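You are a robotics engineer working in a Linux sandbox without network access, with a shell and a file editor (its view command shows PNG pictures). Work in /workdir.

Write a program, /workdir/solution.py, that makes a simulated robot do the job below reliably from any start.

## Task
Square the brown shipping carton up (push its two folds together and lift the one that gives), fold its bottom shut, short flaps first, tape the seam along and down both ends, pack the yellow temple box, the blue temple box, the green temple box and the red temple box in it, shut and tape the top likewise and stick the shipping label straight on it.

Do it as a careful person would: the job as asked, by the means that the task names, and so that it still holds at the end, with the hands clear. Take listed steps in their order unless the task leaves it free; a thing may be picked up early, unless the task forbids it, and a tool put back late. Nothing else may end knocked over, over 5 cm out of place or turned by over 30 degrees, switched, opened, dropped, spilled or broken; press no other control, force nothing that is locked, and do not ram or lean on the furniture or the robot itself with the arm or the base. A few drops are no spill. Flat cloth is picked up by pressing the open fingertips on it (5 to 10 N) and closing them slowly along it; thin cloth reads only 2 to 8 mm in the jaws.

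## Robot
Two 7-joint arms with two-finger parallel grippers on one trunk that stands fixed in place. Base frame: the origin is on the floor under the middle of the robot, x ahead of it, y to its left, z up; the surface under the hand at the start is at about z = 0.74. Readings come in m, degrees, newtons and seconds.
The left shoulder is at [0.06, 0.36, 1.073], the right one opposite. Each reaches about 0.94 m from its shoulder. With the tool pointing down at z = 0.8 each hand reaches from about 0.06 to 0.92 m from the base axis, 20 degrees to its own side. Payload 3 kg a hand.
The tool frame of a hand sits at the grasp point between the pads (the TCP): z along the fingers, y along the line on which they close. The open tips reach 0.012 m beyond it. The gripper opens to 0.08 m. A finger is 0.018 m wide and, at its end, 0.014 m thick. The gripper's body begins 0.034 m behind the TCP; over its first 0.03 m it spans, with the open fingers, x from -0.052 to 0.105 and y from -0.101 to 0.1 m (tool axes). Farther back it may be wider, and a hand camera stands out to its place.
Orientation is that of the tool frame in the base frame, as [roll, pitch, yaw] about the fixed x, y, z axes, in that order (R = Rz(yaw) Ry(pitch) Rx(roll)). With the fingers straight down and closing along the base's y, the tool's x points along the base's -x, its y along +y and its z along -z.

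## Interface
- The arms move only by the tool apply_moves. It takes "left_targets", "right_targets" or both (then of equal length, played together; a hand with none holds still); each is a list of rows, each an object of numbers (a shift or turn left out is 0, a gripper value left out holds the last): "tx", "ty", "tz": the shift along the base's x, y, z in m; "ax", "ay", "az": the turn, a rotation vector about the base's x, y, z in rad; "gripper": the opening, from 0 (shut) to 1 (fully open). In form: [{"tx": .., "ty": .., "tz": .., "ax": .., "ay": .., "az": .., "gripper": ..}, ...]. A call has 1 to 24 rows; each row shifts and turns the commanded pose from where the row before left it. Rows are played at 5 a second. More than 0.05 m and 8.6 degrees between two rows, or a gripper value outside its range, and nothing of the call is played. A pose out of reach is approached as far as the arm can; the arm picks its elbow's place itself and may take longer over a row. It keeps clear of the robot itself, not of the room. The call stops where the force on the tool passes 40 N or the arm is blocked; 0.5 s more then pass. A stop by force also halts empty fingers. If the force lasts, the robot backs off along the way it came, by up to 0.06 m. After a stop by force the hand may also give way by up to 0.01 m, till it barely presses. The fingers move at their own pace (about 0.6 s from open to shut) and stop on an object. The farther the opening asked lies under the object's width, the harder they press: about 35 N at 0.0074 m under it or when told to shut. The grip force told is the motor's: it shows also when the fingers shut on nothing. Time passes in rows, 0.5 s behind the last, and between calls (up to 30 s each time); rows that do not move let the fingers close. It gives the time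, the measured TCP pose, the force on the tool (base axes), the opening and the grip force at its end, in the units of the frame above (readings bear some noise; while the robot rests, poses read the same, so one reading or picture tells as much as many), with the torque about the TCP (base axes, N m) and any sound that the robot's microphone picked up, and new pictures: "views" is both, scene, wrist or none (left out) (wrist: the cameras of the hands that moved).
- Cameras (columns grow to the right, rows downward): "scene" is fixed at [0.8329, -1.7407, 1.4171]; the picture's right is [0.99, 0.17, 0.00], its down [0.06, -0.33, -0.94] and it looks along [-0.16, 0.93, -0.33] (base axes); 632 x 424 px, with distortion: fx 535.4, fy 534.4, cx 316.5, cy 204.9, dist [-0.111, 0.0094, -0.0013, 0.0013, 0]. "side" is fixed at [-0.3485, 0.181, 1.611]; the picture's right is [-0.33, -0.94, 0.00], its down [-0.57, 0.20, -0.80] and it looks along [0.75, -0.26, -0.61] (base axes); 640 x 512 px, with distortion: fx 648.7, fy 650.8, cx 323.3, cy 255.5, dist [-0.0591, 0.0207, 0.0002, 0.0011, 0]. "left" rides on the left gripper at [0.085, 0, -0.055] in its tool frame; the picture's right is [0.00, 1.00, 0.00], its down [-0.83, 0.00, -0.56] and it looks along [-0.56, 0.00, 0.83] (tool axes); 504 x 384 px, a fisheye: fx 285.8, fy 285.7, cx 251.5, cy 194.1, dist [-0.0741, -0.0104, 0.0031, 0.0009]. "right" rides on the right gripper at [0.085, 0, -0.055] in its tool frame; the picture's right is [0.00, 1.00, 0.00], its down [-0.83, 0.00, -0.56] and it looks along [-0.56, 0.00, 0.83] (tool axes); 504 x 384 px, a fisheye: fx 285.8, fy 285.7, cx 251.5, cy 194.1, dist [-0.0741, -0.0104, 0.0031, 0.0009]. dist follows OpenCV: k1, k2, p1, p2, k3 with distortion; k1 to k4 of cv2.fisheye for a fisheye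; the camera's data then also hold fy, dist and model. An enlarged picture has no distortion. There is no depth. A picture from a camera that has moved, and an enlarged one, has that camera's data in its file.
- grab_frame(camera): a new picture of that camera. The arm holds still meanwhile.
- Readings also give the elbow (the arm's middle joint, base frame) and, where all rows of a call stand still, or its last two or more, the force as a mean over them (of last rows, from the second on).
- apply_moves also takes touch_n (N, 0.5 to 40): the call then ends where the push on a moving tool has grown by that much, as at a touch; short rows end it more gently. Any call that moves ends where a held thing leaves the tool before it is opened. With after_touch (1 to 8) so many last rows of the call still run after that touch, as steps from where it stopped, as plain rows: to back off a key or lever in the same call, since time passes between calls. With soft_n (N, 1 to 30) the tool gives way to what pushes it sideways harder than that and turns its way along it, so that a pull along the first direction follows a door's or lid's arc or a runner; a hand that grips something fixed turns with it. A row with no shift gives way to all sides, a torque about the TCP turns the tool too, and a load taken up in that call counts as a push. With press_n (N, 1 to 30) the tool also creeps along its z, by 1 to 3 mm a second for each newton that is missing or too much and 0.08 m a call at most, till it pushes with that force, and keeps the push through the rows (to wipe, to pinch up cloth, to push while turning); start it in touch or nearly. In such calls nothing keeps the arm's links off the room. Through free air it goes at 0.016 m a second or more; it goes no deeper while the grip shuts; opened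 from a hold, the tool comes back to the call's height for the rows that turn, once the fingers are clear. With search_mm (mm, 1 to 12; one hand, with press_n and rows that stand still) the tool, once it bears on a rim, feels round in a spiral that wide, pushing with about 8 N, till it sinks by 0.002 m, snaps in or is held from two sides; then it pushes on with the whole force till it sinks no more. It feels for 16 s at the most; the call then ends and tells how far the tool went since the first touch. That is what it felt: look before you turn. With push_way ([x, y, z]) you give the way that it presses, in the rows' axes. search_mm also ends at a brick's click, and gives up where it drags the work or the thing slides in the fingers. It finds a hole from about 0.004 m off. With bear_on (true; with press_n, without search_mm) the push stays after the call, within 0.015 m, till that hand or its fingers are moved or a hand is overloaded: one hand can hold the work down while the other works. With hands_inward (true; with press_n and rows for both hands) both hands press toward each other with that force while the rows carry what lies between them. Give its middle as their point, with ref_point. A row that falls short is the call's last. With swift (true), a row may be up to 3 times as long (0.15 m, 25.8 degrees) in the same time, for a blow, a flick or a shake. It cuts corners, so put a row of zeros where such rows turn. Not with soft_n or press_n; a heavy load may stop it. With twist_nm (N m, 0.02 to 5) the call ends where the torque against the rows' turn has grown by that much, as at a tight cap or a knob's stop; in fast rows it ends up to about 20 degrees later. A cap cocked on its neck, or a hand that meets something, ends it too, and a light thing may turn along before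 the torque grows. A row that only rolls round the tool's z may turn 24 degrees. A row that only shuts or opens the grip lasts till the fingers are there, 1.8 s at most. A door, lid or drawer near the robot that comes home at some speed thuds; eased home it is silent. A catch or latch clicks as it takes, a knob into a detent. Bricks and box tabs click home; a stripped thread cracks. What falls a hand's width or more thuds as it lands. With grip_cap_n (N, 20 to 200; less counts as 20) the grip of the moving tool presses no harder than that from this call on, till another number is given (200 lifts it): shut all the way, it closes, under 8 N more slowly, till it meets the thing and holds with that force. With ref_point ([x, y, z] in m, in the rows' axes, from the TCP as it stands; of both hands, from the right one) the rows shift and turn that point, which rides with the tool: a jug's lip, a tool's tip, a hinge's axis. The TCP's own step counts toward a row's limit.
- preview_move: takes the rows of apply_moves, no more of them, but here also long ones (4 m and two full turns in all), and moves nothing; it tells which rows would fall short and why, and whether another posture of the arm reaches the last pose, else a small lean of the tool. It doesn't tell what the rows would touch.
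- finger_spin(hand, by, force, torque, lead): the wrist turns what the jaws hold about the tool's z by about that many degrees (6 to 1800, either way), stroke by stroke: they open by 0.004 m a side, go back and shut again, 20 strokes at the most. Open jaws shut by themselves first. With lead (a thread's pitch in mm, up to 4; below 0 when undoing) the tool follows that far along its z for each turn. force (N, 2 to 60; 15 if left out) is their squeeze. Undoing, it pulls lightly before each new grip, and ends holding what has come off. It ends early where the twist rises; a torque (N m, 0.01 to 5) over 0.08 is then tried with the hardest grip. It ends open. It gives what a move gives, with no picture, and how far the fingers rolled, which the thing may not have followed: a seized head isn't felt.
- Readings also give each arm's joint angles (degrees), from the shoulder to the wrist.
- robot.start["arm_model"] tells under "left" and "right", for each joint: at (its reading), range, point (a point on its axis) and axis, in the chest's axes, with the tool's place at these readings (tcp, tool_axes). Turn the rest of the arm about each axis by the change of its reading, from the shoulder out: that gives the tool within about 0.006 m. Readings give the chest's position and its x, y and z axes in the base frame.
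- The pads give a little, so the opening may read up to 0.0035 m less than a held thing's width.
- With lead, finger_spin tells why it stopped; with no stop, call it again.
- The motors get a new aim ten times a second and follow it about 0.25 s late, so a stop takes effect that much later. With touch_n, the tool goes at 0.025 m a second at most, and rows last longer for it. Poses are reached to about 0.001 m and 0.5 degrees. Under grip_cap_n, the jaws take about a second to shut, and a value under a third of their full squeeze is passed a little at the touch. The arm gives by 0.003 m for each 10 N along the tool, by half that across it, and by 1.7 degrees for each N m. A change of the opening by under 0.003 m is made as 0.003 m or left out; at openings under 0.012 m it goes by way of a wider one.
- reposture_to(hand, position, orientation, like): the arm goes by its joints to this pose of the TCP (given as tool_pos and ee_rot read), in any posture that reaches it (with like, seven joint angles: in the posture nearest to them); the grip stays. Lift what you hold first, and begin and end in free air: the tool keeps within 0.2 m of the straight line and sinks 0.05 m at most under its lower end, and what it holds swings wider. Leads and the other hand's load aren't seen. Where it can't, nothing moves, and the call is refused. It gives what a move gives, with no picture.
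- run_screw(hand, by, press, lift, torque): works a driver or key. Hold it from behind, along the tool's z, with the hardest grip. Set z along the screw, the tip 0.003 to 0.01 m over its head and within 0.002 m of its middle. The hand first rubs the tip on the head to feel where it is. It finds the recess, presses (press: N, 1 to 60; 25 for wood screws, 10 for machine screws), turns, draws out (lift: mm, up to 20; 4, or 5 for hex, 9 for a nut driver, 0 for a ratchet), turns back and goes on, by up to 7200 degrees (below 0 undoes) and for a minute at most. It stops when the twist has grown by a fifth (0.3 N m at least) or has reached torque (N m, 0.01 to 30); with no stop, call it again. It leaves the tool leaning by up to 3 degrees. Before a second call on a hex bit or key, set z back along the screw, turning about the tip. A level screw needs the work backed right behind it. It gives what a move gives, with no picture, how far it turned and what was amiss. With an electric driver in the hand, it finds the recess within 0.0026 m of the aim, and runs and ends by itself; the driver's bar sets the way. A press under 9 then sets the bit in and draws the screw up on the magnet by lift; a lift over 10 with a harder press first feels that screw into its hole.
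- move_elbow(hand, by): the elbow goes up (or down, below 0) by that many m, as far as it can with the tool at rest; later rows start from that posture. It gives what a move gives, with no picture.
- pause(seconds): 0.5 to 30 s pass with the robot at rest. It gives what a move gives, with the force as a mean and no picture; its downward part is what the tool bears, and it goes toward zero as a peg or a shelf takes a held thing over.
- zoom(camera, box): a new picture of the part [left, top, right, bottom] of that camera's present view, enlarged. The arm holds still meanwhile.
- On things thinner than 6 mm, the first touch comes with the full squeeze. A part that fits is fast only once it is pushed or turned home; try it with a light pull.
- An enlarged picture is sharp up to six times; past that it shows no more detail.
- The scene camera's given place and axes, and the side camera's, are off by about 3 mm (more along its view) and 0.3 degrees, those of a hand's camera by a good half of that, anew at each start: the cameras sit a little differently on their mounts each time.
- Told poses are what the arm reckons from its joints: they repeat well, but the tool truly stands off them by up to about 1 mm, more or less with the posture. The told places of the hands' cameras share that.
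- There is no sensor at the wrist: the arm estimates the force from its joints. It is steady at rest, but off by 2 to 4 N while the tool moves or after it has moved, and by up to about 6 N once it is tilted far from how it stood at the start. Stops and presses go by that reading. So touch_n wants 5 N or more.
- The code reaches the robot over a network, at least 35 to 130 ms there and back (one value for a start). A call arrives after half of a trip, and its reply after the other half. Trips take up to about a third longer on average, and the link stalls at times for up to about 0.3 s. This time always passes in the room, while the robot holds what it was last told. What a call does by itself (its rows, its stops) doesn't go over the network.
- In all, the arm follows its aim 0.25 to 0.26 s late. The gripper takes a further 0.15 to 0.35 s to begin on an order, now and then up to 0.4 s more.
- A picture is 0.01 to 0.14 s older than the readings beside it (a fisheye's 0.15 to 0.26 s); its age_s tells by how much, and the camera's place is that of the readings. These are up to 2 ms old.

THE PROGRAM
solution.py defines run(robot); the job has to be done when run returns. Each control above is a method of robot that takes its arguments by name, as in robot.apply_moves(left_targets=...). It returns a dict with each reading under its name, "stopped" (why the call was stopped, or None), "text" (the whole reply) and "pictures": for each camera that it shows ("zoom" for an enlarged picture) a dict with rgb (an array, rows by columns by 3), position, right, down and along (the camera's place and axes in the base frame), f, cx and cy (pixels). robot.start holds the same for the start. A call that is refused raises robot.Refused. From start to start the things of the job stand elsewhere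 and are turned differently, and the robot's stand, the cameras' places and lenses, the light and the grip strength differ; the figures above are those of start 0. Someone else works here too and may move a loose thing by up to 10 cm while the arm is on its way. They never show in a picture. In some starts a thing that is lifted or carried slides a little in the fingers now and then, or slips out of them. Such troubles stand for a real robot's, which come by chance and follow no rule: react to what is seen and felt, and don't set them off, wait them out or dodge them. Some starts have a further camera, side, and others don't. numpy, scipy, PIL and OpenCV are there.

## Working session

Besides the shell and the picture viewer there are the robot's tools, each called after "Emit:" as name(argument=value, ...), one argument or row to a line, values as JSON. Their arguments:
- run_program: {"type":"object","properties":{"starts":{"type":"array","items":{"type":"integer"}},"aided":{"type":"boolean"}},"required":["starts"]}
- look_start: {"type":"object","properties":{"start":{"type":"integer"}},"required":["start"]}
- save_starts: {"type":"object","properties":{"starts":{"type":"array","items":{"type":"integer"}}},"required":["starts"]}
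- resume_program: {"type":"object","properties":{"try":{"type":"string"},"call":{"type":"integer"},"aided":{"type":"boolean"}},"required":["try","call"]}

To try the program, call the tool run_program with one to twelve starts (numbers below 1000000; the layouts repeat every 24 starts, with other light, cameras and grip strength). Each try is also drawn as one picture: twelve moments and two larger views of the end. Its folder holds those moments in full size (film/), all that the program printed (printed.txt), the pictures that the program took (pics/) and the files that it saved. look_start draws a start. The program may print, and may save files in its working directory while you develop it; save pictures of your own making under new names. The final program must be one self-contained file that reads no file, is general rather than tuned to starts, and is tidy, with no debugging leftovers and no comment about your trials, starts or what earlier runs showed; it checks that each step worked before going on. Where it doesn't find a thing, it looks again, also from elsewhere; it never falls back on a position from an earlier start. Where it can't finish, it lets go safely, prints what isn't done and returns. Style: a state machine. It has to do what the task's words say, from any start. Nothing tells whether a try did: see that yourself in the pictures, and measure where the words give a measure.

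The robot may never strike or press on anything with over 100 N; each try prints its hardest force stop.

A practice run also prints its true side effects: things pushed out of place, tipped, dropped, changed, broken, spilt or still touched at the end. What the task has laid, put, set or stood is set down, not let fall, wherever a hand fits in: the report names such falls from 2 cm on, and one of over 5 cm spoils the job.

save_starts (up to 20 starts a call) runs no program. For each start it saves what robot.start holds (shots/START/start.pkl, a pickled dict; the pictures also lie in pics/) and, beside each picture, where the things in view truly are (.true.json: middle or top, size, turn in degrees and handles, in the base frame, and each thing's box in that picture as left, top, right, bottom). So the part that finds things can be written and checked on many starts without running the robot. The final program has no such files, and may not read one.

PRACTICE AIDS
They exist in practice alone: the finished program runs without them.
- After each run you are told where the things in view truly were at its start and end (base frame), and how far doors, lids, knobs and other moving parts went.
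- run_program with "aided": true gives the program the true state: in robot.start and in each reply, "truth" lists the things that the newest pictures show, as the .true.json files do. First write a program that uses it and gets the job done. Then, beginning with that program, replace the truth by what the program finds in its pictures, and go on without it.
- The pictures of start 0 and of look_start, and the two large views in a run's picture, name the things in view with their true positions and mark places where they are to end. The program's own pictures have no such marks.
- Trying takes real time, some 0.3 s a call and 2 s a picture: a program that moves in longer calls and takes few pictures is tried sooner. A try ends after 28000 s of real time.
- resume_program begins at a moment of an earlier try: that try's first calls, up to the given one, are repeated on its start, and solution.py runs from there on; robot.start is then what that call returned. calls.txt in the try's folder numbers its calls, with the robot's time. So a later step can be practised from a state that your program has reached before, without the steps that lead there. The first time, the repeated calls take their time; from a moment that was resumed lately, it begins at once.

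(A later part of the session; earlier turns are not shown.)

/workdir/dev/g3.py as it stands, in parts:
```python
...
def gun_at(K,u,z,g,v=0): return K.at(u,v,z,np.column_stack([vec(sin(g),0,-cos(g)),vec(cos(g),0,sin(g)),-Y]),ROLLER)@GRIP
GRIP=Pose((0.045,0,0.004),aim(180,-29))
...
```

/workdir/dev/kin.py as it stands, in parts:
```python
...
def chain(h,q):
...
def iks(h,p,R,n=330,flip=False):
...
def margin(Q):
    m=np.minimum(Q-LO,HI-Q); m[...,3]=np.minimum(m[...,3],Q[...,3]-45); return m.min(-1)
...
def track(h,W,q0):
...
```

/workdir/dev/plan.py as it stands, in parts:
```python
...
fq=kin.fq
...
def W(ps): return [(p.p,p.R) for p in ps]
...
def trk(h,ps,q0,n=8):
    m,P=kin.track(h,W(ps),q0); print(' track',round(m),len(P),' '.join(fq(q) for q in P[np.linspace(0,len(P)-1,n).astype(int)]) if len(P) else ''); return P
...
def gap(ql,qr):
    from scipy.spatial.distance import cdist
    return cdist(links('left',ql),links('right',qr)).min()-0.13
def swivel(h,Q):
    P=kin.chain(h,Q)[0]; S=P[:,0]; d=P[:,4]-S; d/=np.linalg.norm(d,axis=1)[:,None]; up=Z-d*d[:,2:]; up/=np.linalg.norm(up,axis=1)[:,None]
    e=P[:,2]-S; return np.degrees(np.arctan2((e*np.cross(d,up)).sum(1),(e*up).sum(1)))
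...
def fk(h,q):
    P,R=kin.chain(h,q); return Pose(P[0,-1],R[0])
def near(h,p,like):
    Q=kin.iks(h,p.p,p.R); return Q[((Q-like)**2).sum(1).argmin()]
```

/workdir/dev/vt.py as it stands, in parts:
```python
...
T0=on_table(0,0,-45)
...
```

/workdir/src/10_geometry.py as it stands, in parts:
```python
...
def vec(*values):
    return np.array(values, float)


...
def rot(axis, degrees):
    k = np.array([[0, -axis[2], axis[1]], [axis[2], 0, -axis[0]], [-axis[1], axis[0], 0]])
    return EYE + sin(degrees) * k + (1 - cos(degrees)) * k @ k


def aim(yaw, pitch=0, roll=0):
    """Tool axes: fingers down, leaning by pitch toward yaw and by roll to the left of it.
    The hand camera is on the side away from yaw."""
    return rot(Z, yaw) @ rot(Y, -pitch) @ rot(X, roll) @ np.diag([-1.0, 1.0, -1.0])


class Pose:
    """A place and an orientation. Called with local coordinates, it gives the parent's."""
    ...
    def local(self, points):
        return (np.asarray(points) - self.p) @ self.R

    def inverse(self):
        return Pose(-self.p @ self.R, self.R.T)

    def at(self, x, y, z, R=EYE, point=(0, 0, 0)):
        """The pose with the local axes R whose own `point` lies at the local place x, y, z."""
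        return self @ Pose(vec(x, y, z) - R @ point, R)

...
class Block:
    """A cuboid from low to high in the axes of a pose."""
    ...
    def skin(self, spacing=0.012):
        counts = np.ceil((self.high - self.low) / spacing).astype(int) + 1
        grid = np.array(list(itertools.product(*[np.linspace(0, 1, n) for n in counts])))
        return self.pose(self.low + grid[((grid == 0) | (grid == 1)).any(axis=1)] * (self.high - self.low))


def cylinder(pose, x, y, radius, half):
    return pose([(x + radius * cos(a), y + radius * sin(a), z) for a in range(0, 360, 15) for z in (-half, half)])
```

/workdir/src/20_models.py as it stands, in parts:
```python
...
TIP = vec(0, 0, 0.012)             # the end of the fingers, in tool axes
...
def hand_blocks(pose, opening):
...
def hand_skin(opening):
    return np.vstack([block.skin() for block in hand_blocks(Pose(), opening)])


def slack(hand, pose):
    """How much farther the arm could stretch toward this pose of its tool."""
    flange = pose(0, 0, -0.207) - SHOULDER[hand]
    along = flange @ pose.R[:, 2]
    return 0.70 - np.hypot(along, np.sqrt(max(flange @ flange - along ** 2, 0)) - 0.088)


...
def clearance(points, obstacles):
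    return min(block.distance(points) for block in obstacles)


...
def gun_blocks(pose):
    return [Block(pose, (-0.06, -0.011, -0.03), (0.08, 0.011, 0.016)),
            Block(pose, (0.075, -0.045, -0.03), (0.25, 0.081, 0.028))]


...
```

```bash
cd /workdir; cat dev/plan.py dev/g3.py; sed -n 1,78p dev/kin.py; ls runs | tail -5
```

```text
exec(open('/workdir/dev/vt.py').read())
import kin
fq=kin.fq
def M(h,p):
    Q=kin.iks(h,p.p,p.R); Q=Q[np.abs(Q[:,0])<110]
    return (kin.margin(Q).max(),Q[kin.margin(Q).argmax()]) if len(Q) else (-99,None)
def W(ps): return [(p.p,p.R) for p in ps]
def show_path(h,ps,q0=None,n=8):
    m,P=kin.best_path(h,W(ps),q0=q0)
    print(' best',round(m), P if isinstance(P,str) else ' '.join(fq(q) for q in P[np.linspace(0,len(P)-1,n).astype(int)])); return P
def trk(h,ps,q0,n=8):
    m,P=kin.track(h,W(ps),q0); print(' track',round(m),len(P),' '.join(fq(q) for q in P[np.linspace(0,len(P)-1,n).astype(int)]) if len(P) else ''); return P
def links(h,q):
    P=kin.chain(h,q)[0][0]; f=P[5]+(P[6]-P[5])*0.45; P=np.vstack([P[:6],f])
    return np.vstack([np.linspace(a,b,8) for a,b in zip(P[:-1],P[1:])])
def gap(ql,qr):
    from scipy.spatial.distance import cdist
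    return cdist(links('left',ql),links('right',qr)).min()-0.13
def swivel(h,Q):
    P=kin.chain(h,Q)[0]; S=P[:,0]; d=P[:,4]-S; d/=np.linalg.norm(d,axis=1)[:,None]; up=Z-d*d[:,2:]; up/=np.linalg.norm(up,axis=1)[:,None]
    e=P[:,2]-S; return np.degrees(np.arctan2((e*np.cross(d,up)).sum(1),(e*up).sum(1)))
def manifold(h,p,title):
    im=np.full((230,220,3),255,np.uint8); Q=kin.iks(h,p.p,p.R,n=1500); Q=Q[Q[:,1]>0]
    for x in(-50,0,50): cv2.line(im,(110+x,0),(110+x,230),(200,200,200))
    for y in(-90,0,90): cv2.line(im,(0,int(120-y*.6)),(220,int(120-y*.6)),(200,200,200))
    if len(Q):
        for s,q in zip(swivel(h,Q),Q):
            k=min(abs(q[5])/25,1); cv2.circle(im,(int(110+s),int(120-q[4]*.6)),2,(0,int(200*(1-k)),255) if q[5]>0 else (255,int(200*(1-k)),0),-1)
    cv2.putText(im,title,(2,12),0,0.4,(0,0,0)); cv2.rectangle(im,(0,0),(219,229),(0,0,0)); return im
def fk(h,q):
    P,R=kin.chain(h,q); return Pose(P[0,-1],R[0])
def near(h,p,like):
    Q=kin.iks(h,p.p,p.R); return Q[((Q-like)**2).sum(1).argmin()]
exec(open("/workdir/dev/plan.py").read())
def gun_at(K,u,z,g,v=0): return K.at(u,v,z,np.column_stack([vec(sin(g),0,-cos(g)),vec(cos(g),0,sin(g)),-Y]),ROLLER)@GRIP
GRIP=Pose((0.045,0,0.004),aim(180,-29))
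def tape(K,H,g0,g1):
    return [gun_at(K,*p) for p in((0.16,H+0.08,g0+15),(0.15,H-0.058,g0),(0.13,H-0.058,g0),(0.13,H,g0),(0.115,H+0.01,-35),(0.06,H+0.01,0),(0.0,H+0.01,10),(-0.11,H+0.01,50),(-0.11,H+0.01,g1),(-0.133,H,g1),(-0.133,H-0.058,g1),(-0.18,H+0.08,60))]
if __name__=='__main__':
  for edge in(0.152,0.05):
    for uc in(0.64,0.70):
        K=T0.at(uc,edge+0.138,0,rot(Z,-20)); print(edge,uc,[ (g,round(slack('right',gun_at(K,0.15,0.13,g))*1000),round(slack('right',gun_at(K,0.15,0.05,g))*1000)) for g in(-35,-45,-55,-65)])
        for H,g1 in((0.189,85),(0.106,78)):
            ps=tape(K,H,-45,g1); P=show_path('right',ps,n=6)
            if not isinstance(P,str): trk('right',ps,P[0],6)
from lib0 import *
LO=A(-164,-99,-164,6,-164,-33,-209); HI=A(164,99,164,174,164,179,119)
SH={'right':A(0.06,-0.36,1.073),'left':A(0.06,0.36,1.073)}
MIR=np.diag([1.,-1,1])
def Rzs(a):
    c,s=np.cos(a),np.sin(a); o,l=np.zeros_like(a),np.ones_like(a)
    return np.stack([c,-s,o,s,c,o,o,o,l],-1).reshape(a.shape+(3,3))
def Rys(a):
    c,s=np.cos(a),np.sin(a); o,l=np.zeros_like(a),np.ones_like(a)
    return np.stack([c,o,s,o,l,o,-s,o,c],-1).reshape(a.shape+(3,3))
def chain(h,q):
    "points: shoulder, upper, elbow, fore, wrist, o7, tcp; R"
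    q=np.radians(np.atleast_2d(A(q))); R=Rzs(q[:,0])@Rys(q[:,1]); P=[np.zeros((len(q),3))]
    P.append(R@A(0,0,.316)); R=R@Rzs(q[:,2]); P.append(P[-1]+R@A(.0825,0,0)); R=R@Rys(q[:,3])
    P.append(P[-1]+R@A(-.0825,0,0.08)); P.append(P[-1]+R@A(0,0,.304)); R=R@Rzs(q[:,4])@Rys(q[:,5])
    P.append(P[-1]+R@A(-.088,0,0)); R=R@Rzs(q[:,6]); P.append(P[-1]+R@A(0,0,.207))
    P=np.stack(P,1)
    if h=='left': P=P@MIR; R=MIR@R@MIR
    return P+SH[h],R
def iks(h,p,R,n=330,flip=False):
    "all postures (degrees) within the joint ranges"
    d=A(p)-SH[h]
    if h=='left': d=MIR@d; R=MIR@R@MIR
    q7=np.radians(np.linspace(LO[6],HI[6],n)); R6=R@Rzs(-q7)
    W=d-0.207*R[:,2]+0.088*R6[:,:,0]
    a,b=np.hypot(.0825,.316),np.hypot(.0825,.384)
    c=((W**2).sum(1)-a*a-b*b)/(2*a*b); ok=np.abs(c)<1
    q4=np.arccos(np.clip(c,-1,1))+np.arctan2(.0825,.316)+np.arctan2(.0825,.384)
    w4=Rys(-q4)@A(.0825,0,.316)+A(-.0825,0,.384)
    e=np.einsum('nji,nj->ni',R6,W); r=np.hypot(e[:,0],e[:,2]); ok&=np.abs(w4[:,2])<r
    out=[]
    for s in(1,-1):
        q6=-np.arctan2(e[:,0],e[:,2])+s*np.arccos(np.clip(w4[:,2]/r,-1,1))
        q5=np.arctan2(-e[:,1]*np.sign(w4[:,0]),(e[:,0]*np.cos(q6)+e[:,2]*np.sin(q6))*np.sign(w4[:,0]))
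        R3=R6@Rys(-q6)@Rzs(-q5)@Rys(-q4)
        q2=np.arccos(np.clip(R3[:,2,2],-1,1)); q1=np.arctan2(R3[:,1,2],R3[:,0,2]); q3=np.arctan2(R3[:,2,1],-R3[:,2,0])
        for f in(0,1):
            Q=np.column_stack([q1+f*np.pi,q2*(1-2*f),q3+f*np.pi,q4,q5,q6,q7])
            Q[:,:6]=(Q[:,:6]+np.pi)%(2*np.pi)-np.pi
            Q=np.degrees(Q[ok]); out.append(Q[((Q>LO)&(Q<HI)).all(1)])
    return np.vstack(out)
def margin(Q):
    m=np.minimum(Q-LO,HI-Q); m[...,3]=np.minimum(m[...,3],Q[...,3]-45); return m.min(-1)
def dense(W,step=0.03,ang=6):
    out=[W[0]]
    for (p,R),(q,S) in zip(W[:-1],W[1:]):
        rv=Rot.from_matrix(S@R.T).as_rotvec(); k=int(max(1,np.ceil(np.linalg.norm(q-p)/step),np.ceil(np.degrees(np.linalg.norm(rv))/ang)))
        out+=[(p+(q-p)*i/k,Rot.from_rotvec(rv*i/k).as_matrix()@R) for i in range(1,k+1)]
    return out
def best_path(h,W,jump=18,q0=None,score=None):
    "max-min joint margin along a path"
    D=dense(W); back=[]; QS=[]
    for k,(p,R) in enumerate(D):
        Q=iks(h,p,R); Q=Q[np.abs(Q[:,0])<110]
        if k==0 and q0 is not None and len(Q): Q=Q[[np.abs(Q-q0).sum(1).argmin()]]
        if not len(Q): return -1,f'unreachable {k}/{len(D)}'
        m=margin(Q) if score is None else score(Q,k/len(D))
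        if k==0: v=m; c=np.zeros(len(Q))
        else:
            d=np.abs(Q[:,None]-QS[-1][None]).max(2)
            t=np.where(d<jump,np.minimum(v[None],m[:,None]),-99); cc=c[None]+d**2*1e-4
            i=(t-cc).argmax(1); r=np.arange(len(Q)); v=t[r,i]; c=cc[r,i]; back.append(i)
            if v.max()<-90: return -1,f'broken {k}/{len(D)}'
        QS.append(Q)
    i=(v-c).argmax(); m=v[i]; P=[QS[-1][i]]
    for k in range(len(D)-2,-1,-1): i=back[k][i]; P.append(QS[k][i])
    return m,A(P[::-1])
def track(h,W,q0):
    "nearest-posture tracking, like a local controller"
    q=A(q0); P=[]
    for p,R in dense(W,0.015,3):
        Q=iks(h,p,R,n=660)
        if not len(Q): return -1,A(P)
        d=((Q-q)**2).sum(1); i=d.argmin()
        if P and d[i]>35**2: return -2,A(P)
        q=Q[i]; P.append(q)
    return margin(A(P)).min(),A(P)
def fq(q): return '['+' '.join(f'{x:.0f}' for x in q)+']'
038_start3
039_start3
040_start3
041_start3
042_start3
```

```bash
cd /workdir; ls runs/042_start3 runs/042_start3/pics | head -60; cat runs/042_start3/printed.txt; cat dev/vt.py; ls shots/3 shots/3/pics
```

```text
runs/042_start3:
calls.txt
film
film.png
log.txt
pics
printed.txt
solution.py
st_087_bring_gun.pkl
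st_090_tape_seam.pkl
st_116_x.pkl

runs/042_start3/pics:
117_right.json
117_right.png
123_scene.json
123_scene.png
125_scene.json
125_scene.png
127_scene.json
127_scene.png
129_scene.json
129_scene.png
131_scene.json
131_scene.png
133_scene.json
133_scene.png
135_scene.json
135_scene.png
137_scene.json
137_scene.png
139_scene.json
139_scene.png
141_scene.json
141_scene.png
143_scene.json
143_scene.png
144_scene.json
144_scene.png
145_zoom.json
145_zoom.png
146_side.json
146_side.png
147_zoom.json
147_zoom.png
87 bring_gun t=181 real=0
90 tape_seam t=195 real=22
  92 before Kb90 Kt5 Fb90 Lb90 Lw88  l[-102 1 203] F[-1 -1 18] w48 e10 r[167 -4 323] F[0 2 -4] w22 e1
[-10 2 -17] [-83 63 82 118 -93 14 25]
  94 (0.136, 0.134, 2) Kb90 Fb90 Lb90 Lw88  r[162 -5 324] F[2 4 -5] w22 e1
     [-20 -18 -29]    [-83 62 82 119 -95 14 27]
  96 (0.13, 0.134, 2) Kb90 Fb90 Lb90 Lw88  r[157 -5 324] F[5 2 -4] w22 e2
     [-13 -62 -18]    [-83 62 82 119 -97 14 29]
  98 (0.124, 0.134, 2) Kb90 Fb90 Lb90 Lw88  r[151 -4 324] F[5 2 -6] w22 e2
     [-8 -70 -21]    [-83 62 82 120 -99 15 31]
  100 (0.124, 0.159, 2) Kb90 Kt5 Fb90 Lb90 Lw88  r[151 -4 349] F[3 0 -5] w23 e1
     [-24 -83 -47]  rip  [-84 61 85 120 -93 16 27]
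  102 (0.124, 0.185, 2) Kb90 Kt5 Fb90 Lb90 Lw88  r[151 -4 375] F[4 2 -5] w23 e1
     [-35 -65 -46]    [-85 60 88 120 -88 18 23]
  104 (0.12, 0.195, 5) Kb90 Kt5 Fb90 Lb90 Lw88  r[136 -4 387] F[5 1 -3] w23 e1
     [-15 -53 -27]  rip  [-86 58 90 121 -91 18 27]
  106 (0.106, 0.197, 10) Kb90 Kt5 Fb90 Lb90 Lw88  r[104 -4 392] F[2 0 3] w22 e4
     [-7 -10 -17]    [-86 53 92 123 -100 18 36]
  108 (0.08, 0.197, 18) Kb90 Kt5 Fb90 Ft-2 Lb90 Lw88  r[52 -4 390] F[2 2 3] w22 e3
     [7 -40 -14]  rip  [-86 49 95 127 -113 23 48]
  110 (0.05, 0.197, 25) Kb90 Kt5 Fb90 Ft-2 Lb90 Lw88  r[-1 -4 384] F[1 0 4] w22 e3
     [-17 -65 -29]  rip, rip  [-84 45 100 131 -120 31 56]
  112 (0.02, 0.197, 25) Kb90 Kt5 Fb90 Ft-2 Lb90 Lw88  r[-32 -4 385] F[2 1 4] w22 e3
     [-14 -61 -28]  rip  [-83 44 102 132 -119 33 58]
116 end x real=72
import sys,glob,json,time,pickle,os
sys.path.insert(0,'/workdir/dev')
exec(''.join(open(f).read() for f in sorted(glob.glob('/workdir/src/[1-9]*.py'))))
from lib0 import loadcam
np.set_printoptions(precision=4,suppress=True,linewidth=200)
def truth(s):
    tr={}
    for g in glob.glob(f'/workdir/shots/{s}/pics/000_*.true.json'):
        d=json.load(open(g)); d=d['things'] if isinstance(d,dict) else d
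        for t in d: tr[t['name']]=t
    return tr
def shot0(s,h):
    c=loadcam(f'/workdir/shots/{s}/pics/000_{h}.png'); return Shot(c,white_of(c))
T0=on_table(0,0,-45)
_fit=fit; LOG=[]
def fit(sights,model,*a,**k):
    r=_fit(sights,model,*a,**k); LOG.append((sights,model(r[0]),r)); return r
def draw(entry,size=400):
    sights,shapes,r=entry; out=[]
    for v,w in sights:
        im=np.dstack([w*100+128]*3).astype(np.uint8); im[~v.shown]=(90,60,60)
        cs,_=cv2.findContours(v.outline(shapes),cv2.RETR_LIST,cv2.CHAIN_APPROX_NONE); cv2.drawContours(im,cs,-1,(0,0,255),1)
        cv2.putText(im,f'{r[1]:.2f}',(5,25),0,0.8,(0,255,255),2); out.append(cv2.resize(im,(size,size),interpolation=cv2.INTER_AREA))
    return out
def show(entries,cols=4,size=400,out='/workdir/dev/m.png'):
    ims=[i for e in entries for i in draw(e,size)]; ims+=[ims[0]*0]*(-len(ims)%cols)
    cv2.imwrite(out,np.vstack([np.hstack(ims[i:i+cols]) for i in range(0,len(ims),cols)]))
shots/3:
pics
start.pkl

shots/3/pics:
000_left.json
000_left.png
000_left.true.json
000_right.json
000_right.png
000_right.true.json
000_scene.json
000_scene.png
000_scene.true.json
000_side.json
000_side.png
000_side.true.json
```

View /workdir/start0/pics/000_side.png

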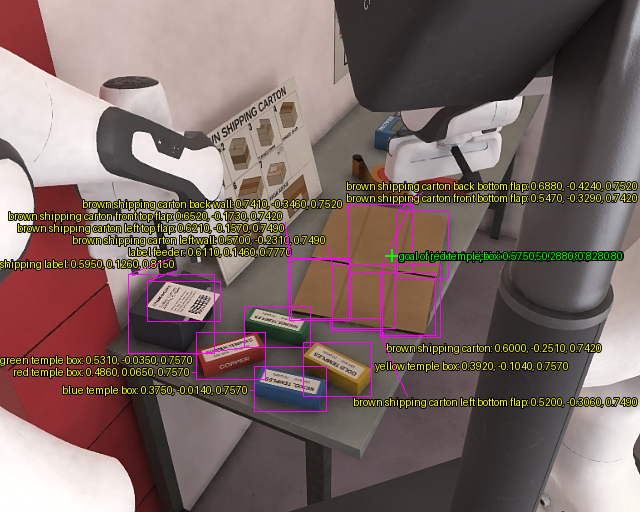

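```bash
cd /workdir; cat > dev/g7.py <<'E'
exec(open("/workdir/dev/g3.py").read().split("if __name__")[0])
import sys
def all_blocks(p,o): return hand_blocks(p,o)
for edge,uc in((0.15,0.64),(0.05,0.64),(0.1,0.70)):
  K=T0.at(uc,edge+0.138,0,rot(Z,-20))
  for H,g1 in((0.189,85),(0.106,78)):
    ps=[gun_at(K,*p) for p in((0.135,H-0.055,2),(0.135,H,2),(0.05,H+0.01,25),(0.0,H+0.01,30),(-0.05,H+0.01,45),(-0.11,H+0.01,60),(-0.11,H+0.01,g1),(-0.133,H,g1),(-0.133,H-0.058,g1))]
    q0=near('right',ps[0],vec(-84,62,82,119,-95,14,27))
    print(edge,uc,H); P=trk('right',ps,q0,5)
    if len(P)<5: continue
    qa=near('right',ps[-3],P[-1]); qb=P[-1]
    gun=[b for p in ps[-3:] for b in gun_blocks(p@GRIP.inverse())[1:]+hand_blocks(p,0.022)]
    res=[]
    for x in(-0.06,-0.03,0.0):
      for name,R in(('cam back',aim(0,35)),('cam back',aim(0,45)),('cam up',aim(180,-35)),('cam up',aim(180,-45)),('side',aim(90,0,-35)),('side',aim(90,0,-45)),('side-',aim(-90,0,35)),('side-',aim(-90,0,45))):
        p=K.at(x,0,H,R,TIP); Q=kin.iks('left',p.p,p.R); Q=Q[(np.abs(Q[:,0])<110)&(kin.margin(Q)>5)] if len(Q) else Q
        if not len(Q): continue
        Q=Q[::max(1,len(Q)//25)]; g=np.array([min(gap(q,qa),gap(q,qb)) for q in Q])
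        res.append(f"   x{x} {name} {np.degrees(np.arccos(-R[2,2])):.0f} slack{slack('left',p)*1000:.0f} clr{clearance(p(hand_skin(0.0)),gun)*1000:.0f} gap{g.min()*1000:.0f}..{g.max()*1000:.0f} {fq(Q[g.argmax()])}")
    if edge==0.15 or uc==0.70 and H<0.15: print('\n'.join(res))
E
python3 dev/g7.py; grep -n "^7[0-9] \|^9[12] " runs/039_start3/log.txt runs/042_start3/log.txt | cut -c1-220
```

```text
0.15 0.64 0.189
 track 28 50 [-83 64 81 118 -97 11 26] [-86 50 94 127 -119 21 52] [-77 38 106 138 -128 45 66] [-33 17 82 136 -122 67 67] [3 42 54 131 -136 99 57]
   x-0.06 cam back 35 slack95 clr-28 gap-118..28 [-6 68 66 87 -71 35 10]
   x-0.06 cam back 45 slack113 clr-28 gap-116..14 [-5 64 58 90 -72 17 14]
   x-0.06 cam up 35 slack95 clr-28 gap-112..29 [-8 74 73 86 -79 40 -168]
   x-0.06 cam up 45 slack113 clr-28 gap-118..17 [-9 71 66 90 -82 23 -163]
   x-0.06 side 35 slack95 clr-28 gap-117..28 [-6 67 66 87 -70 34 100]
   x-0.06 side 45 slack113 clr-28 gap-117..13 [-5 64 57 90 -71 16 104]
   x-0.06 side- 35 slack95 clr-28 gap-115..27 [-5 66 64 87 -69 33 -80]
   x-0.06 side- 45 slack113 clr-28 gap-116..14 [-6 65 59 90 -73 17 -75]
   x-0.03 cam back 35 slack67 clr-28 gap-117..29 [-2 73 69 78 -74 39 8]
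   x-0.03 cam back 45 slack85 clr-28 gap-117..17 [-3 71 62 83 -75 22 12]
   x-0.03 cam up 35 slack67 clr-28 gap17..29 [-1 72 67 78 -71 38 -172]
   x-0.03 cam up 45 slack85 clr-28 gap-120..17 [-3 72 64 82 -77 24 -167]
   x-0.03 side 35 slack67 clr-28 gap-122..28 [1 68 62 79 -64 34 96]
   x-0.03 side 45 slack85 clr-28 gap-115..16 [-1 68 59 83 -70 20 101]
   x-0.03 side- 35 slack67 clr-28 gap-122..29 [-1 71 66 79 -70 37 -82]
   x-0.03 side- 45 slack85 clr-28 gap-118..17 [-3 71 63 82 -76 23 -77]
   x0.0 cam back 35 slack40 clr-28 gap-115..27 [33 52 16 74 4 24 -29]
   x0.0 cam back 45 slack57 clr-28 gap-117..15 [4 73 61 74 -69 24 7]
   x0.0 cam up 35 slack40 clr-28 gap21..27 [11 65 52 70 -51 32 -181]
   x0.0 cam up 45 slack57 clr-28 gap-116..15 [3 74 62 74 -71 25 -172]
   x0.0 side 35 slack40 clr-28 gap-107..27 [9 67 55 70 -54 34 90]
   x0.0 side 45 slack57 clr-28 gap-117..14 [-0 82 73 73 -84 32 100]
   x0.0 side- 35 slack40 clr-28 gap-113..27 [9 68 56 70 -56 34 -89]
   x0.0 side- 45 slack57 clr-28 gap-117..15 [2 75 65 74 -74 26 -81]
0.15 0.64 0.106
 track 15 48 [-81 76 76 116 -115 13 33] [-82 70 88 129 -133 30 49] [-68 61 93 142 -144 59 61] [-31 51 80 139 -142 90 60] [-4 59 58 130 -149 105 58]
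   x-0.06 cam back 35 slack88 clr-28 gap-117..15 [-0 70 55 84 -70 25 10]
   x-0.06 cam back 45 slack101 clr-28 gap-116..9 [0 69 49 86 -75 9 17]
   x-0.06 cam up 35 slack88 clr-28 gap-117..16 [-3 73 59 84 -75 28 -168]
   x-0.06 cam up 45 slack101 clr-28 gap-113..11 [-11 91 74 86 -103 30 -162]
   x-0.06 side 35 slack88 clr-28 gap-115..16 [-1 71 57 84 -72 26 101]
   x-0.06 side 45 slack101 clr-28 gap-114..13 [-10 86 69 85 -98 26 109]
   x-0.06 side- 35 slack88 clr-28 gap-113..16 [-2 73 58 84 -74 28 -78]
   x-0.06 side- 45 slack101 clr-28 gap-115..13 [-8 82 65 85 -94 22 -70]
   x-0.03 cam back 35 slack61 clr-28 gap-119..17 [4 75 57 76 -69 29 7]
   x-0.03 cam back 45 slack74 clr-28 gap-124..4 [5 72 48 79 -67 11 10]
   x-0.03 cam up 35 slack61 clr-28 gap-106..17 [1 79 63 75 -77 33 -171]
   x-0.03 cam up 45 slack74 clr-28 gap-125..9 [1 77 56 78 -79 17 -166]
   x-0.03 side 35 slack61 clr-28 gap-122..17 [4 74 56 76 -68 28 97]
   x-0.03 side 45 slack74 clr-28 gap-124..8 [2 75 54 78 -76 15 103]
   x-0.03 side- 35 slack61 clr-28 gap-120..17 [3 75 58 76 -70 29 -82]
   x-0.03 side- 45 slack74 clr-28 gap-125..9 [2 77 55 78 -78 16 -76]
   x0.0 cam back 35 slack33 clr-28 gap-110..14 [12 74 51 67 -57 28 0]
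   x0.0 cam back 45 slack47 clr-28 gap-109..5 [4 86 66 69 -84 24 9]
   x0.0 cam up 35 slack33 clr-28 gap8..14 [11 75 52 67 -59 29 -179]
   x0.0 cam up 45 slack47 clr-28 gap-123..5 [6 81 58 69 -75 19 -172]
   x0.0 side 35 slack33 clr-28 gap-110..14 [12 74 50 67 -56 28 90]
   x0.0 side 45 slack47 clr-28 gap-110..5 [4 85 63 69 -81 23 99]
   x0.0 side- 35 slack33 clr-28 gap-111..14 [10 78 57 66 -65 31 -87]
   x0.0 side- 45 slack47 clr-28 gap-111..2 [9 77 52 70 -66 16 -84]
0.05 0.64 0.189
 track 18 50 [-101 67 85 131 -85 10 9] [-106 59 102 140 -115 20 39] [-99 52 119 154 -129 46 58] [-77 22 126 154 -122 70 68] [-64 -29 125 144 -105 60 84]
0.05 0.64 0.106
 track 14 48 [-95 69 73 126 -105 4 22] [-101 70 90 140 -131 23 43] [-90 65 100 157 -146 55 58] [-48 44 92 157 -139 91 67] [-9 52 60 147 -144 112 67]
0.1 0.7 0.189
 track 19 50 [-89 74 84 116 -83 17 4] [-91 66 95 127 -113 26 31] [-85 58 105 142 -134 48 51] [-58 34 99 146 -135 74 60] [-15 43 62 142 -145 101 57]
0.1 0.7 0.106
 track 5 48 [-85 76 74 114 -93 9 9] [-89 76 87 126 -126 25 34] [-80 71 93 144 -148 53 50] [-49 58 84 148 -152 88 55] [-21 61 61 141 -159 106 55]
   x-0.06 cam back 35 slack30 clr-28 gap-98..4 [12 79 57 64 -67 32 5]
   x-0.06 cam back 45 slack43 clr-28 gap-104..-3 [11 79 54 68 -72 17 10]
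   x-0.06 cam up 35 slack30 clr-28 gap-21..6 [8 89 74 64 -87 42 -172]
   x-0.06 cam up 45 slack43 clr-28 gap-103..-2 [10 80 55 68 -74 18 -169]
   x-0.06 side 35 slack30 clr-28 gap-102..5 [12 80 60 64 -71 34 96]
   x-0.06 side 45 slack43 clr-28 gap-100..-0 [8 83 61 68 -80 21 102]
   x-0.06 side- 35 slack30 clr-28 gap-100..4 [12 79 58 64 -68 33 -84]
   x-0.06 side- 45 slack43 clr-28 gap-102..-4 [12 78 52 68 -69 16 -80]
   x-0.03 cam back 35 slack2 clr-28 gap-34..-6 [20 83 58 50 -62 36 -2]
   x-0.03 cam back 45 slack15 clr-28 gap-111..-12 [15 88 63 56 -76 25 4]
   x-0.03 cam up 35 slack2 clr-28 gap-17..-6 [20 84 60 50 -65 37 -181]
   x-0.03 cam up 45 slack15 clr-28 gap-40..-11 [14 90 67 56 -80 26 -175]
   x-0.03 side 35 slack2 clr-28 gap-36..-7 [21 83 57 50 -60 35 88]
   x-0.03 side 45 slack15 clr-28 gap-110..-12 [15 87 62 56 -74 24 94]
   x-0.03 side- 35 slack2 clr-28 gap-32..-6 [20 84 59 50 -63 36 -91]
   x-0.03 side- 45 slack15 clr-28 gap-100..-13 [16 86 60 56 -71 23 -86]
runs/039_start3/log.txt:39:70 apply_moves t=146.3 l[615 -145 972] F[-1 2 -2] w48.3 q[7 38 43 106 42 -1 -75]  
runs/039_start3/log.txt:40:71 apply_moves t=147.9 l[615 -145 943] F[0 2 11] w48.3 q[5 44 46 105 40 -5 -78]  
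runs/039_start3/log.txt:41:72 apply_moves t=149.2 r[667 -269 1045] F[-1 -1 1] w0.0 q[-26 16 38 106 -11 62 -8]  
runs/042_start3/log.txt:4:91 apply_moves t=196.6 l[615 -146 943] F[-2 1 18] w48.4 q[5 44 47 105 40 -5 -78] r[721 -393 1063] F[2 0 -4] w22.0 q[-83 63 82 118 -93 14 25]  
runs/042_start3/log.txt:5:92 grab_frame t=None   
```

```bash
cd /workdir; cat >> dev/plan.py <<'E'
from scipy.spatial import cKDTree
_HS={}
def hand_pts(o):
    if o not in _HS: _HS[o]=np.vstack([b.skin(0.02) for i,b in enumerate(hand_blocks(Pose(),o))])
    return _HS[o]
def arm_pts(h,q):
    P=kin.chain(h,q)[0][0]; f=P[5]+(P[6]-P[5])*0.2; P=np.vstack([P[:6],f])
    return np.vstack([np.linspace(a,b,8) for a,b in zip(P[:-1],P[1:])])
GUNPTS=np.vstack([cylinder(Pose(),0.130,0.027,0.0535,0.027),cylinder(Pose(),0.235,-0.0325,0.012,0.028),Block(Pose(),(-0.06,-0.011,-0.016),(0.1,0.011,0.016)).skin(0.02),Block(Pose(),(0.16,-0.04,-0.028),(0.228,0.01,0.028)).skin(0.02)])
class Body:
    "an arm over several postures"
    def __init__(s,h,Q,o,extra=None):
        Q=np.atleast_2d(Q); s.a=np.vstack([arm_pts(h,q) for q in Q]); s.h=np.vstack([fk(h,q)(hand_pts(o)) for q in Q])
        s.ta,s.th=cKDTree(s.a),cKDTree(s.h); s.tg=cKDTree(np.vstack([fk(h,q)(extra) for q in Q])) if extra is not None else None
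    def gap(s,b):
        return min(s.ta.query(b.a)[0].min()-0.12,s.ta.query(b.h)[0].min()-0.06,s.th.query(b.a)[0].min()-0.06,s.th.query(b.h)[0].min())
    def gungap(s,b): return min(s.tg.query(b.a)[0].min()-0.06,s.tg.query(b.h)[0].min())
    def room(s,edge):
        o=9
        for P,r in((s.a,0.06),(s.h,0)):
            t=T0.local(P); lim=np.where((t[:,0]>0.42)&(t[:,2]<0.36),edge+0.338+0.284*t[:,2],edge+0.49); o=min(o,(lim-t[:,1]).min()-r)
        return o
E
cat > dev/g7.py <<'E'
exec(open("/workdir/dev/g3.py").read().split("if __name__")[0])
import sys
from multiprocessing import Pool
def case(c):
    edge,uc,H,g1,ky=c
    K=T0.at(uc,edge+0.138,0,rot(Z,ky))
    ps=[gun_at(K,*p) for p in((0.135,H-0.055,2),(0.135,H,2),(0.05,H+0.01,25),(0.0,H+0.01,30),(-0.05,H+0.01,45),(-0.11,H+0.01,60),(-0.11,H+0.01,g1),(-0.133,H,g1),(-0.133,H-0.058,g1))]
    q0=near('right',ps[0],vec(-84,62,82,119,-95,14,27))
    m,P=kin.track('right',W(ps),q0)
    if m<0: return f'{c} right fails {m}'
    k=min(range(len(P)),key=lambda i:np.linalg.norm(fk('right',P[i]).p-ps[-3].p))
    RA=Body('right',P[12::3],0.022,GUNPTS@GRIP.inverse().R.T+GRIP.inverse().p); RE=Body('right',P[k:],0.022,GUNPTS@GRIP.inverse().R.T+GRIP.inverse().p)
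    res=[]
    for x in(-0.1,-0.06,-0.02):
      for y in(0.0,0.065):
       for yaw in(0,-20,-40,-60):
        for pitch in(20,35,50):
         for spin in(0,90,-90,180):
          p=K.at(x,y,H,aim(yaw,pitch)@rot(Z,spin),TIP)
          if slack('left',p)<0.005: continue
          Q=kin.iks('left',p.p,p.R); Q=Q[(np.abs(Q[:,0])<110)&(kin.margin(Q)>5)&(Q[:,1]>0)] if len(Q) else Q
          if not len(Q): continue
          sw=swivel('left',Q); Q=Q[np.abs(sw)<60]
          for q in Q[::max(1,len(Q)//5)]:
            B=Body('left',q,0.0); room=B.room(edge)
            res.append((min(RA.gap(B)-0.03,RA.gungap(B),room),min(RE.gap(B)-0.03,RE.gungap(B),room),f"x{x} y{y} yaw{yaw} p{pitch} s{spin} slack{slack('left',p)*1000:.0f} all{RA.gap(B)*1000:.0f}/{RA.gungap(B)*1000:.0f} end{RE.gap(B)*1000:.0f}/{RE.gungap(B)*1000:.0f} room{room*1000:.0f} sw{swivel('left',q[None])[0]:.0f} {fq(q)}"))
    o=f'{c} margin {m:.0f}\n'
    for i in(0,1): o+=''.join(f'   {"AE"[i]} {r[i]*1000:.0f} {r[2]}\n' for r in sorted(res,key=lambda r:-r[i])[:3])
    return o
if __name__=='__main__':
    for o in Pool(4).map(case,[(e,u,H,g,ky) for e,u in((0.15,0.64),(0.05,0.66)) for H,g in((0.189,85),(0.106,80)) for ky in(-20,0)]): print(o,end='')
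E
nproc; time python3 dev/g7.py
```

```text
2
(0.15, 0.64, 0.189, 85, -20) margin 28
   A 1 x-0.06 y0.065 yaw-40 p35 s0 slack10 all31/2 end46/3 room42 sw-59 [2 73 64 58 -30 58 -63]
   A 1 x-0.1 y0.065 yaw-40 p35 s-90 slack43 all31/3 end50/2 room24 sw-44 [-2 61 53 75 -13 50 20]
   A 1 x-0.1 y0.065 yaw-40 p35 s90 slack43 all31/3 end57/11 room24 sw-54 [-6 66 62 74 -25 52 -154]
   E 11 x-0.1 y0.065 yaw-40 p35 s90 slack43 all31/3 end57/11 room24 sw-54 [-6 66 62 74 -25 52 -154]
   E 11 x-0.1 y0.065 yaw-40 p35 s90 slack43 all29/3 end46/11 room24 sw-40 [-0 58 49 75 -8 49 -162]
   E 8 x-0.06 y0.065 yaw-40 p35 s90 slack10 all26/-4 end38/13 room38 sw-46 [7 67 51 59 -14 56 -159]
(0.15, 0.64, 0.189, 85, 0) margin 0
   A 7 x-0.06 y0.065 yaw-40 p50 s90 slack94 all52/7 end84/14 room31 sw-57 [-12 69 64 91 -29 21 -136]
   A 7 x-0.06 y0.065 yaw-40 p50 s90 slack94 all49/7 end62/14 room42 sw-40 [-2 55 51 92 11 18 -162]
   A 7 x-0.06 y0.065 yaw-40 p50 s90 slack94 all52/7 end70/14 room42 sw-48 [-8 61 57 92 -9 18 -149]
   E 35 x-0.02 y0.065 yaw-40 p35 s90 slack33 all37/4 end109/35 room75 sw-54 [1 69 60 69 -37 42 -127]
   E 35 x-0.02 y0.065 yaw-40 p35 s90 slack33 all37/4 end101/35 room80 sw-39 [8 61 46 71 -17 38 -136]
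   E 32 x-0.02 y0.065 yaw-40 p35 s90 slack33 all37/4 end95/32 room80 sw-27 [15 55 34 71 1 36 -145]
(0.15, 0.64, 0.106, 80, -20) margin 14
   A 1 x-0.06 y0.065 yaw-40 p35 s-90 slack8 all31/2 end44/2 room14 sw-59 [4 80 60 57 -30 53 23]
   A 0 x-0.1 y0.065 yaw-40 p35 s90 slack41 all31/3 end52/6 room0 sw-60 [-6 76 62 73 -33 48 -154]
   A 0 x-0.1 y0.065 yaw-40 p35 s-90 slack41 all31/3 end50/3 room0 sw-53 [-4 72 57 73 -25 46 22]
   E 10 x-0.06 y0.065 yaw-40 p35 s90 slack8 all27/1 end40/13 room14 sw-51 [7 76 53 58 -21 51 -160]
   E 5 x-0.1 y0.065 yaw-40 p20 s90 slack29 all24/3 end45/5 room24 sw-58 [0 74 61 67 -46 59 -144]
   E 5 x-0.1 y0.065 yaw-40 p20 s90 slack29 all14/-7 end35/5 room24 sw-37 [9 63 42 68 -22 52 -153]
(0.15, 0.64, 0.106, 80, 0) margin 0
   A 7 x-0.06 y0.065 yaw-40 p50 s90 slack84 all52/7 end73/14 room18 sw-57 [-8 75 58 88 -26 16 -143]
   A 7 x-0.06 y0.065 yaw-40 p50 s90 slack84 all43/7 end53/14 room18 sw-43 [0 64 48 89 12 14 -169]
   A 7 x-0.06 y0.065 yaw-40 p50 s90 slack84 all52/7 end60/14 room18 sw-50 [-4 69 53 89 -7 14 -156]
   E 35 x-0.02 y0.065 yaw-40 p35 s90 slack29 all37/4 end94/35 room56 sw-44 [8 70 47 68 -24 33 -136]
   E 29 x-0.02 y0.065 yaw-40 p35 s90 slack29 all37/4 end86/29 room56 sw-31 [15 64 35 69 -3 31 -146]
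   E 23 x-0.02 y0.065 yaw-20 p20 s90 slack16 all17/-1 end101/23 room63 sw-51 [11 74 54 60 -54 50 -97]
(0.05, 0.66, 0.189, 85, -20) margin 18
   A 2 x-0.06 y0.065 yaw-40 p35 s90 slack6 all36/2 end62/13 room30 sw-50 [14 70 55 57 -22 53 -150]
   A 2 x-0.06 y0.065 yaw-40 p35 s90 slack6 all32/2 end52/13 room38 sw-37 [19 64 42 57 -6 51 -156]
   A 2 x-0.06 y0.065 yaw-40 p35 s-90 slack6 all33/2 end53/3 room38 sw-38 [19 65 43 57 -7 52 24]
   E 13 x-0.06 y0.065 yaw-40 p35 s90 slack6 all36/2 end62/13 room30 sw-50 [14 70 55 57 -22 53 -150]
   E 13 x-0.06 y0.065 yaw-40 p35 s90 slack6 all32/2 end52/13 room38 sw-37 [19 64 42 57 -6 51 -156]
   E 11 x-0.06 y0.065 yaw-40 p35 s90 slack6 all25/-5 end41/13 room38 sw-25 [26 60 29 57 9 52 -162]
(0.05, 0.66, 0.189, 85, 0) right fails -2(0.05, 0.66, 0.106, 80, -20) margin 15
   A 0 x-0.1 y0.065 yaw-40 p35 s90 slack39 all31/3 end52/6 room0 sw-45 [9 68 49 73 -16 40 -155]
   A 0 x-0.1 y0.065 yaw-40 p35 s-90 slack39 all31/3 end51/3 room0 sw-42 [10 67 47 73 -13 40 23]
   A -3 x-0.1 y0.065 yaw-40 p35 s90 slack39 all27/3 end48/6 room0 sw-32 [16 62 37 73 2 39 -164]
   E 5 x-0.1 y0.065 yaw-40 p20 s90 slack21 all24/3 end58/5 room22 sw-49 [12 71 53 64 -38 54 -140]
   E 5 x-0.1 y0.065 yaw-40 p20 s90 slack21 all19/3 end46/5 room24 sw-32 [21 63 36 65 -17 50 -148]
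   E 5 x-0.1 y0.065 yaw-40 p20 s90 slack21 all11/-11 end35/5 room24 sw-17 [30 59 20 66 1 49 -156]
(0.05, 0.66, 0.106, 80, 0) right fails -1
real	1m25.399s
user	2m39.644s
sys	0m0.187s
```

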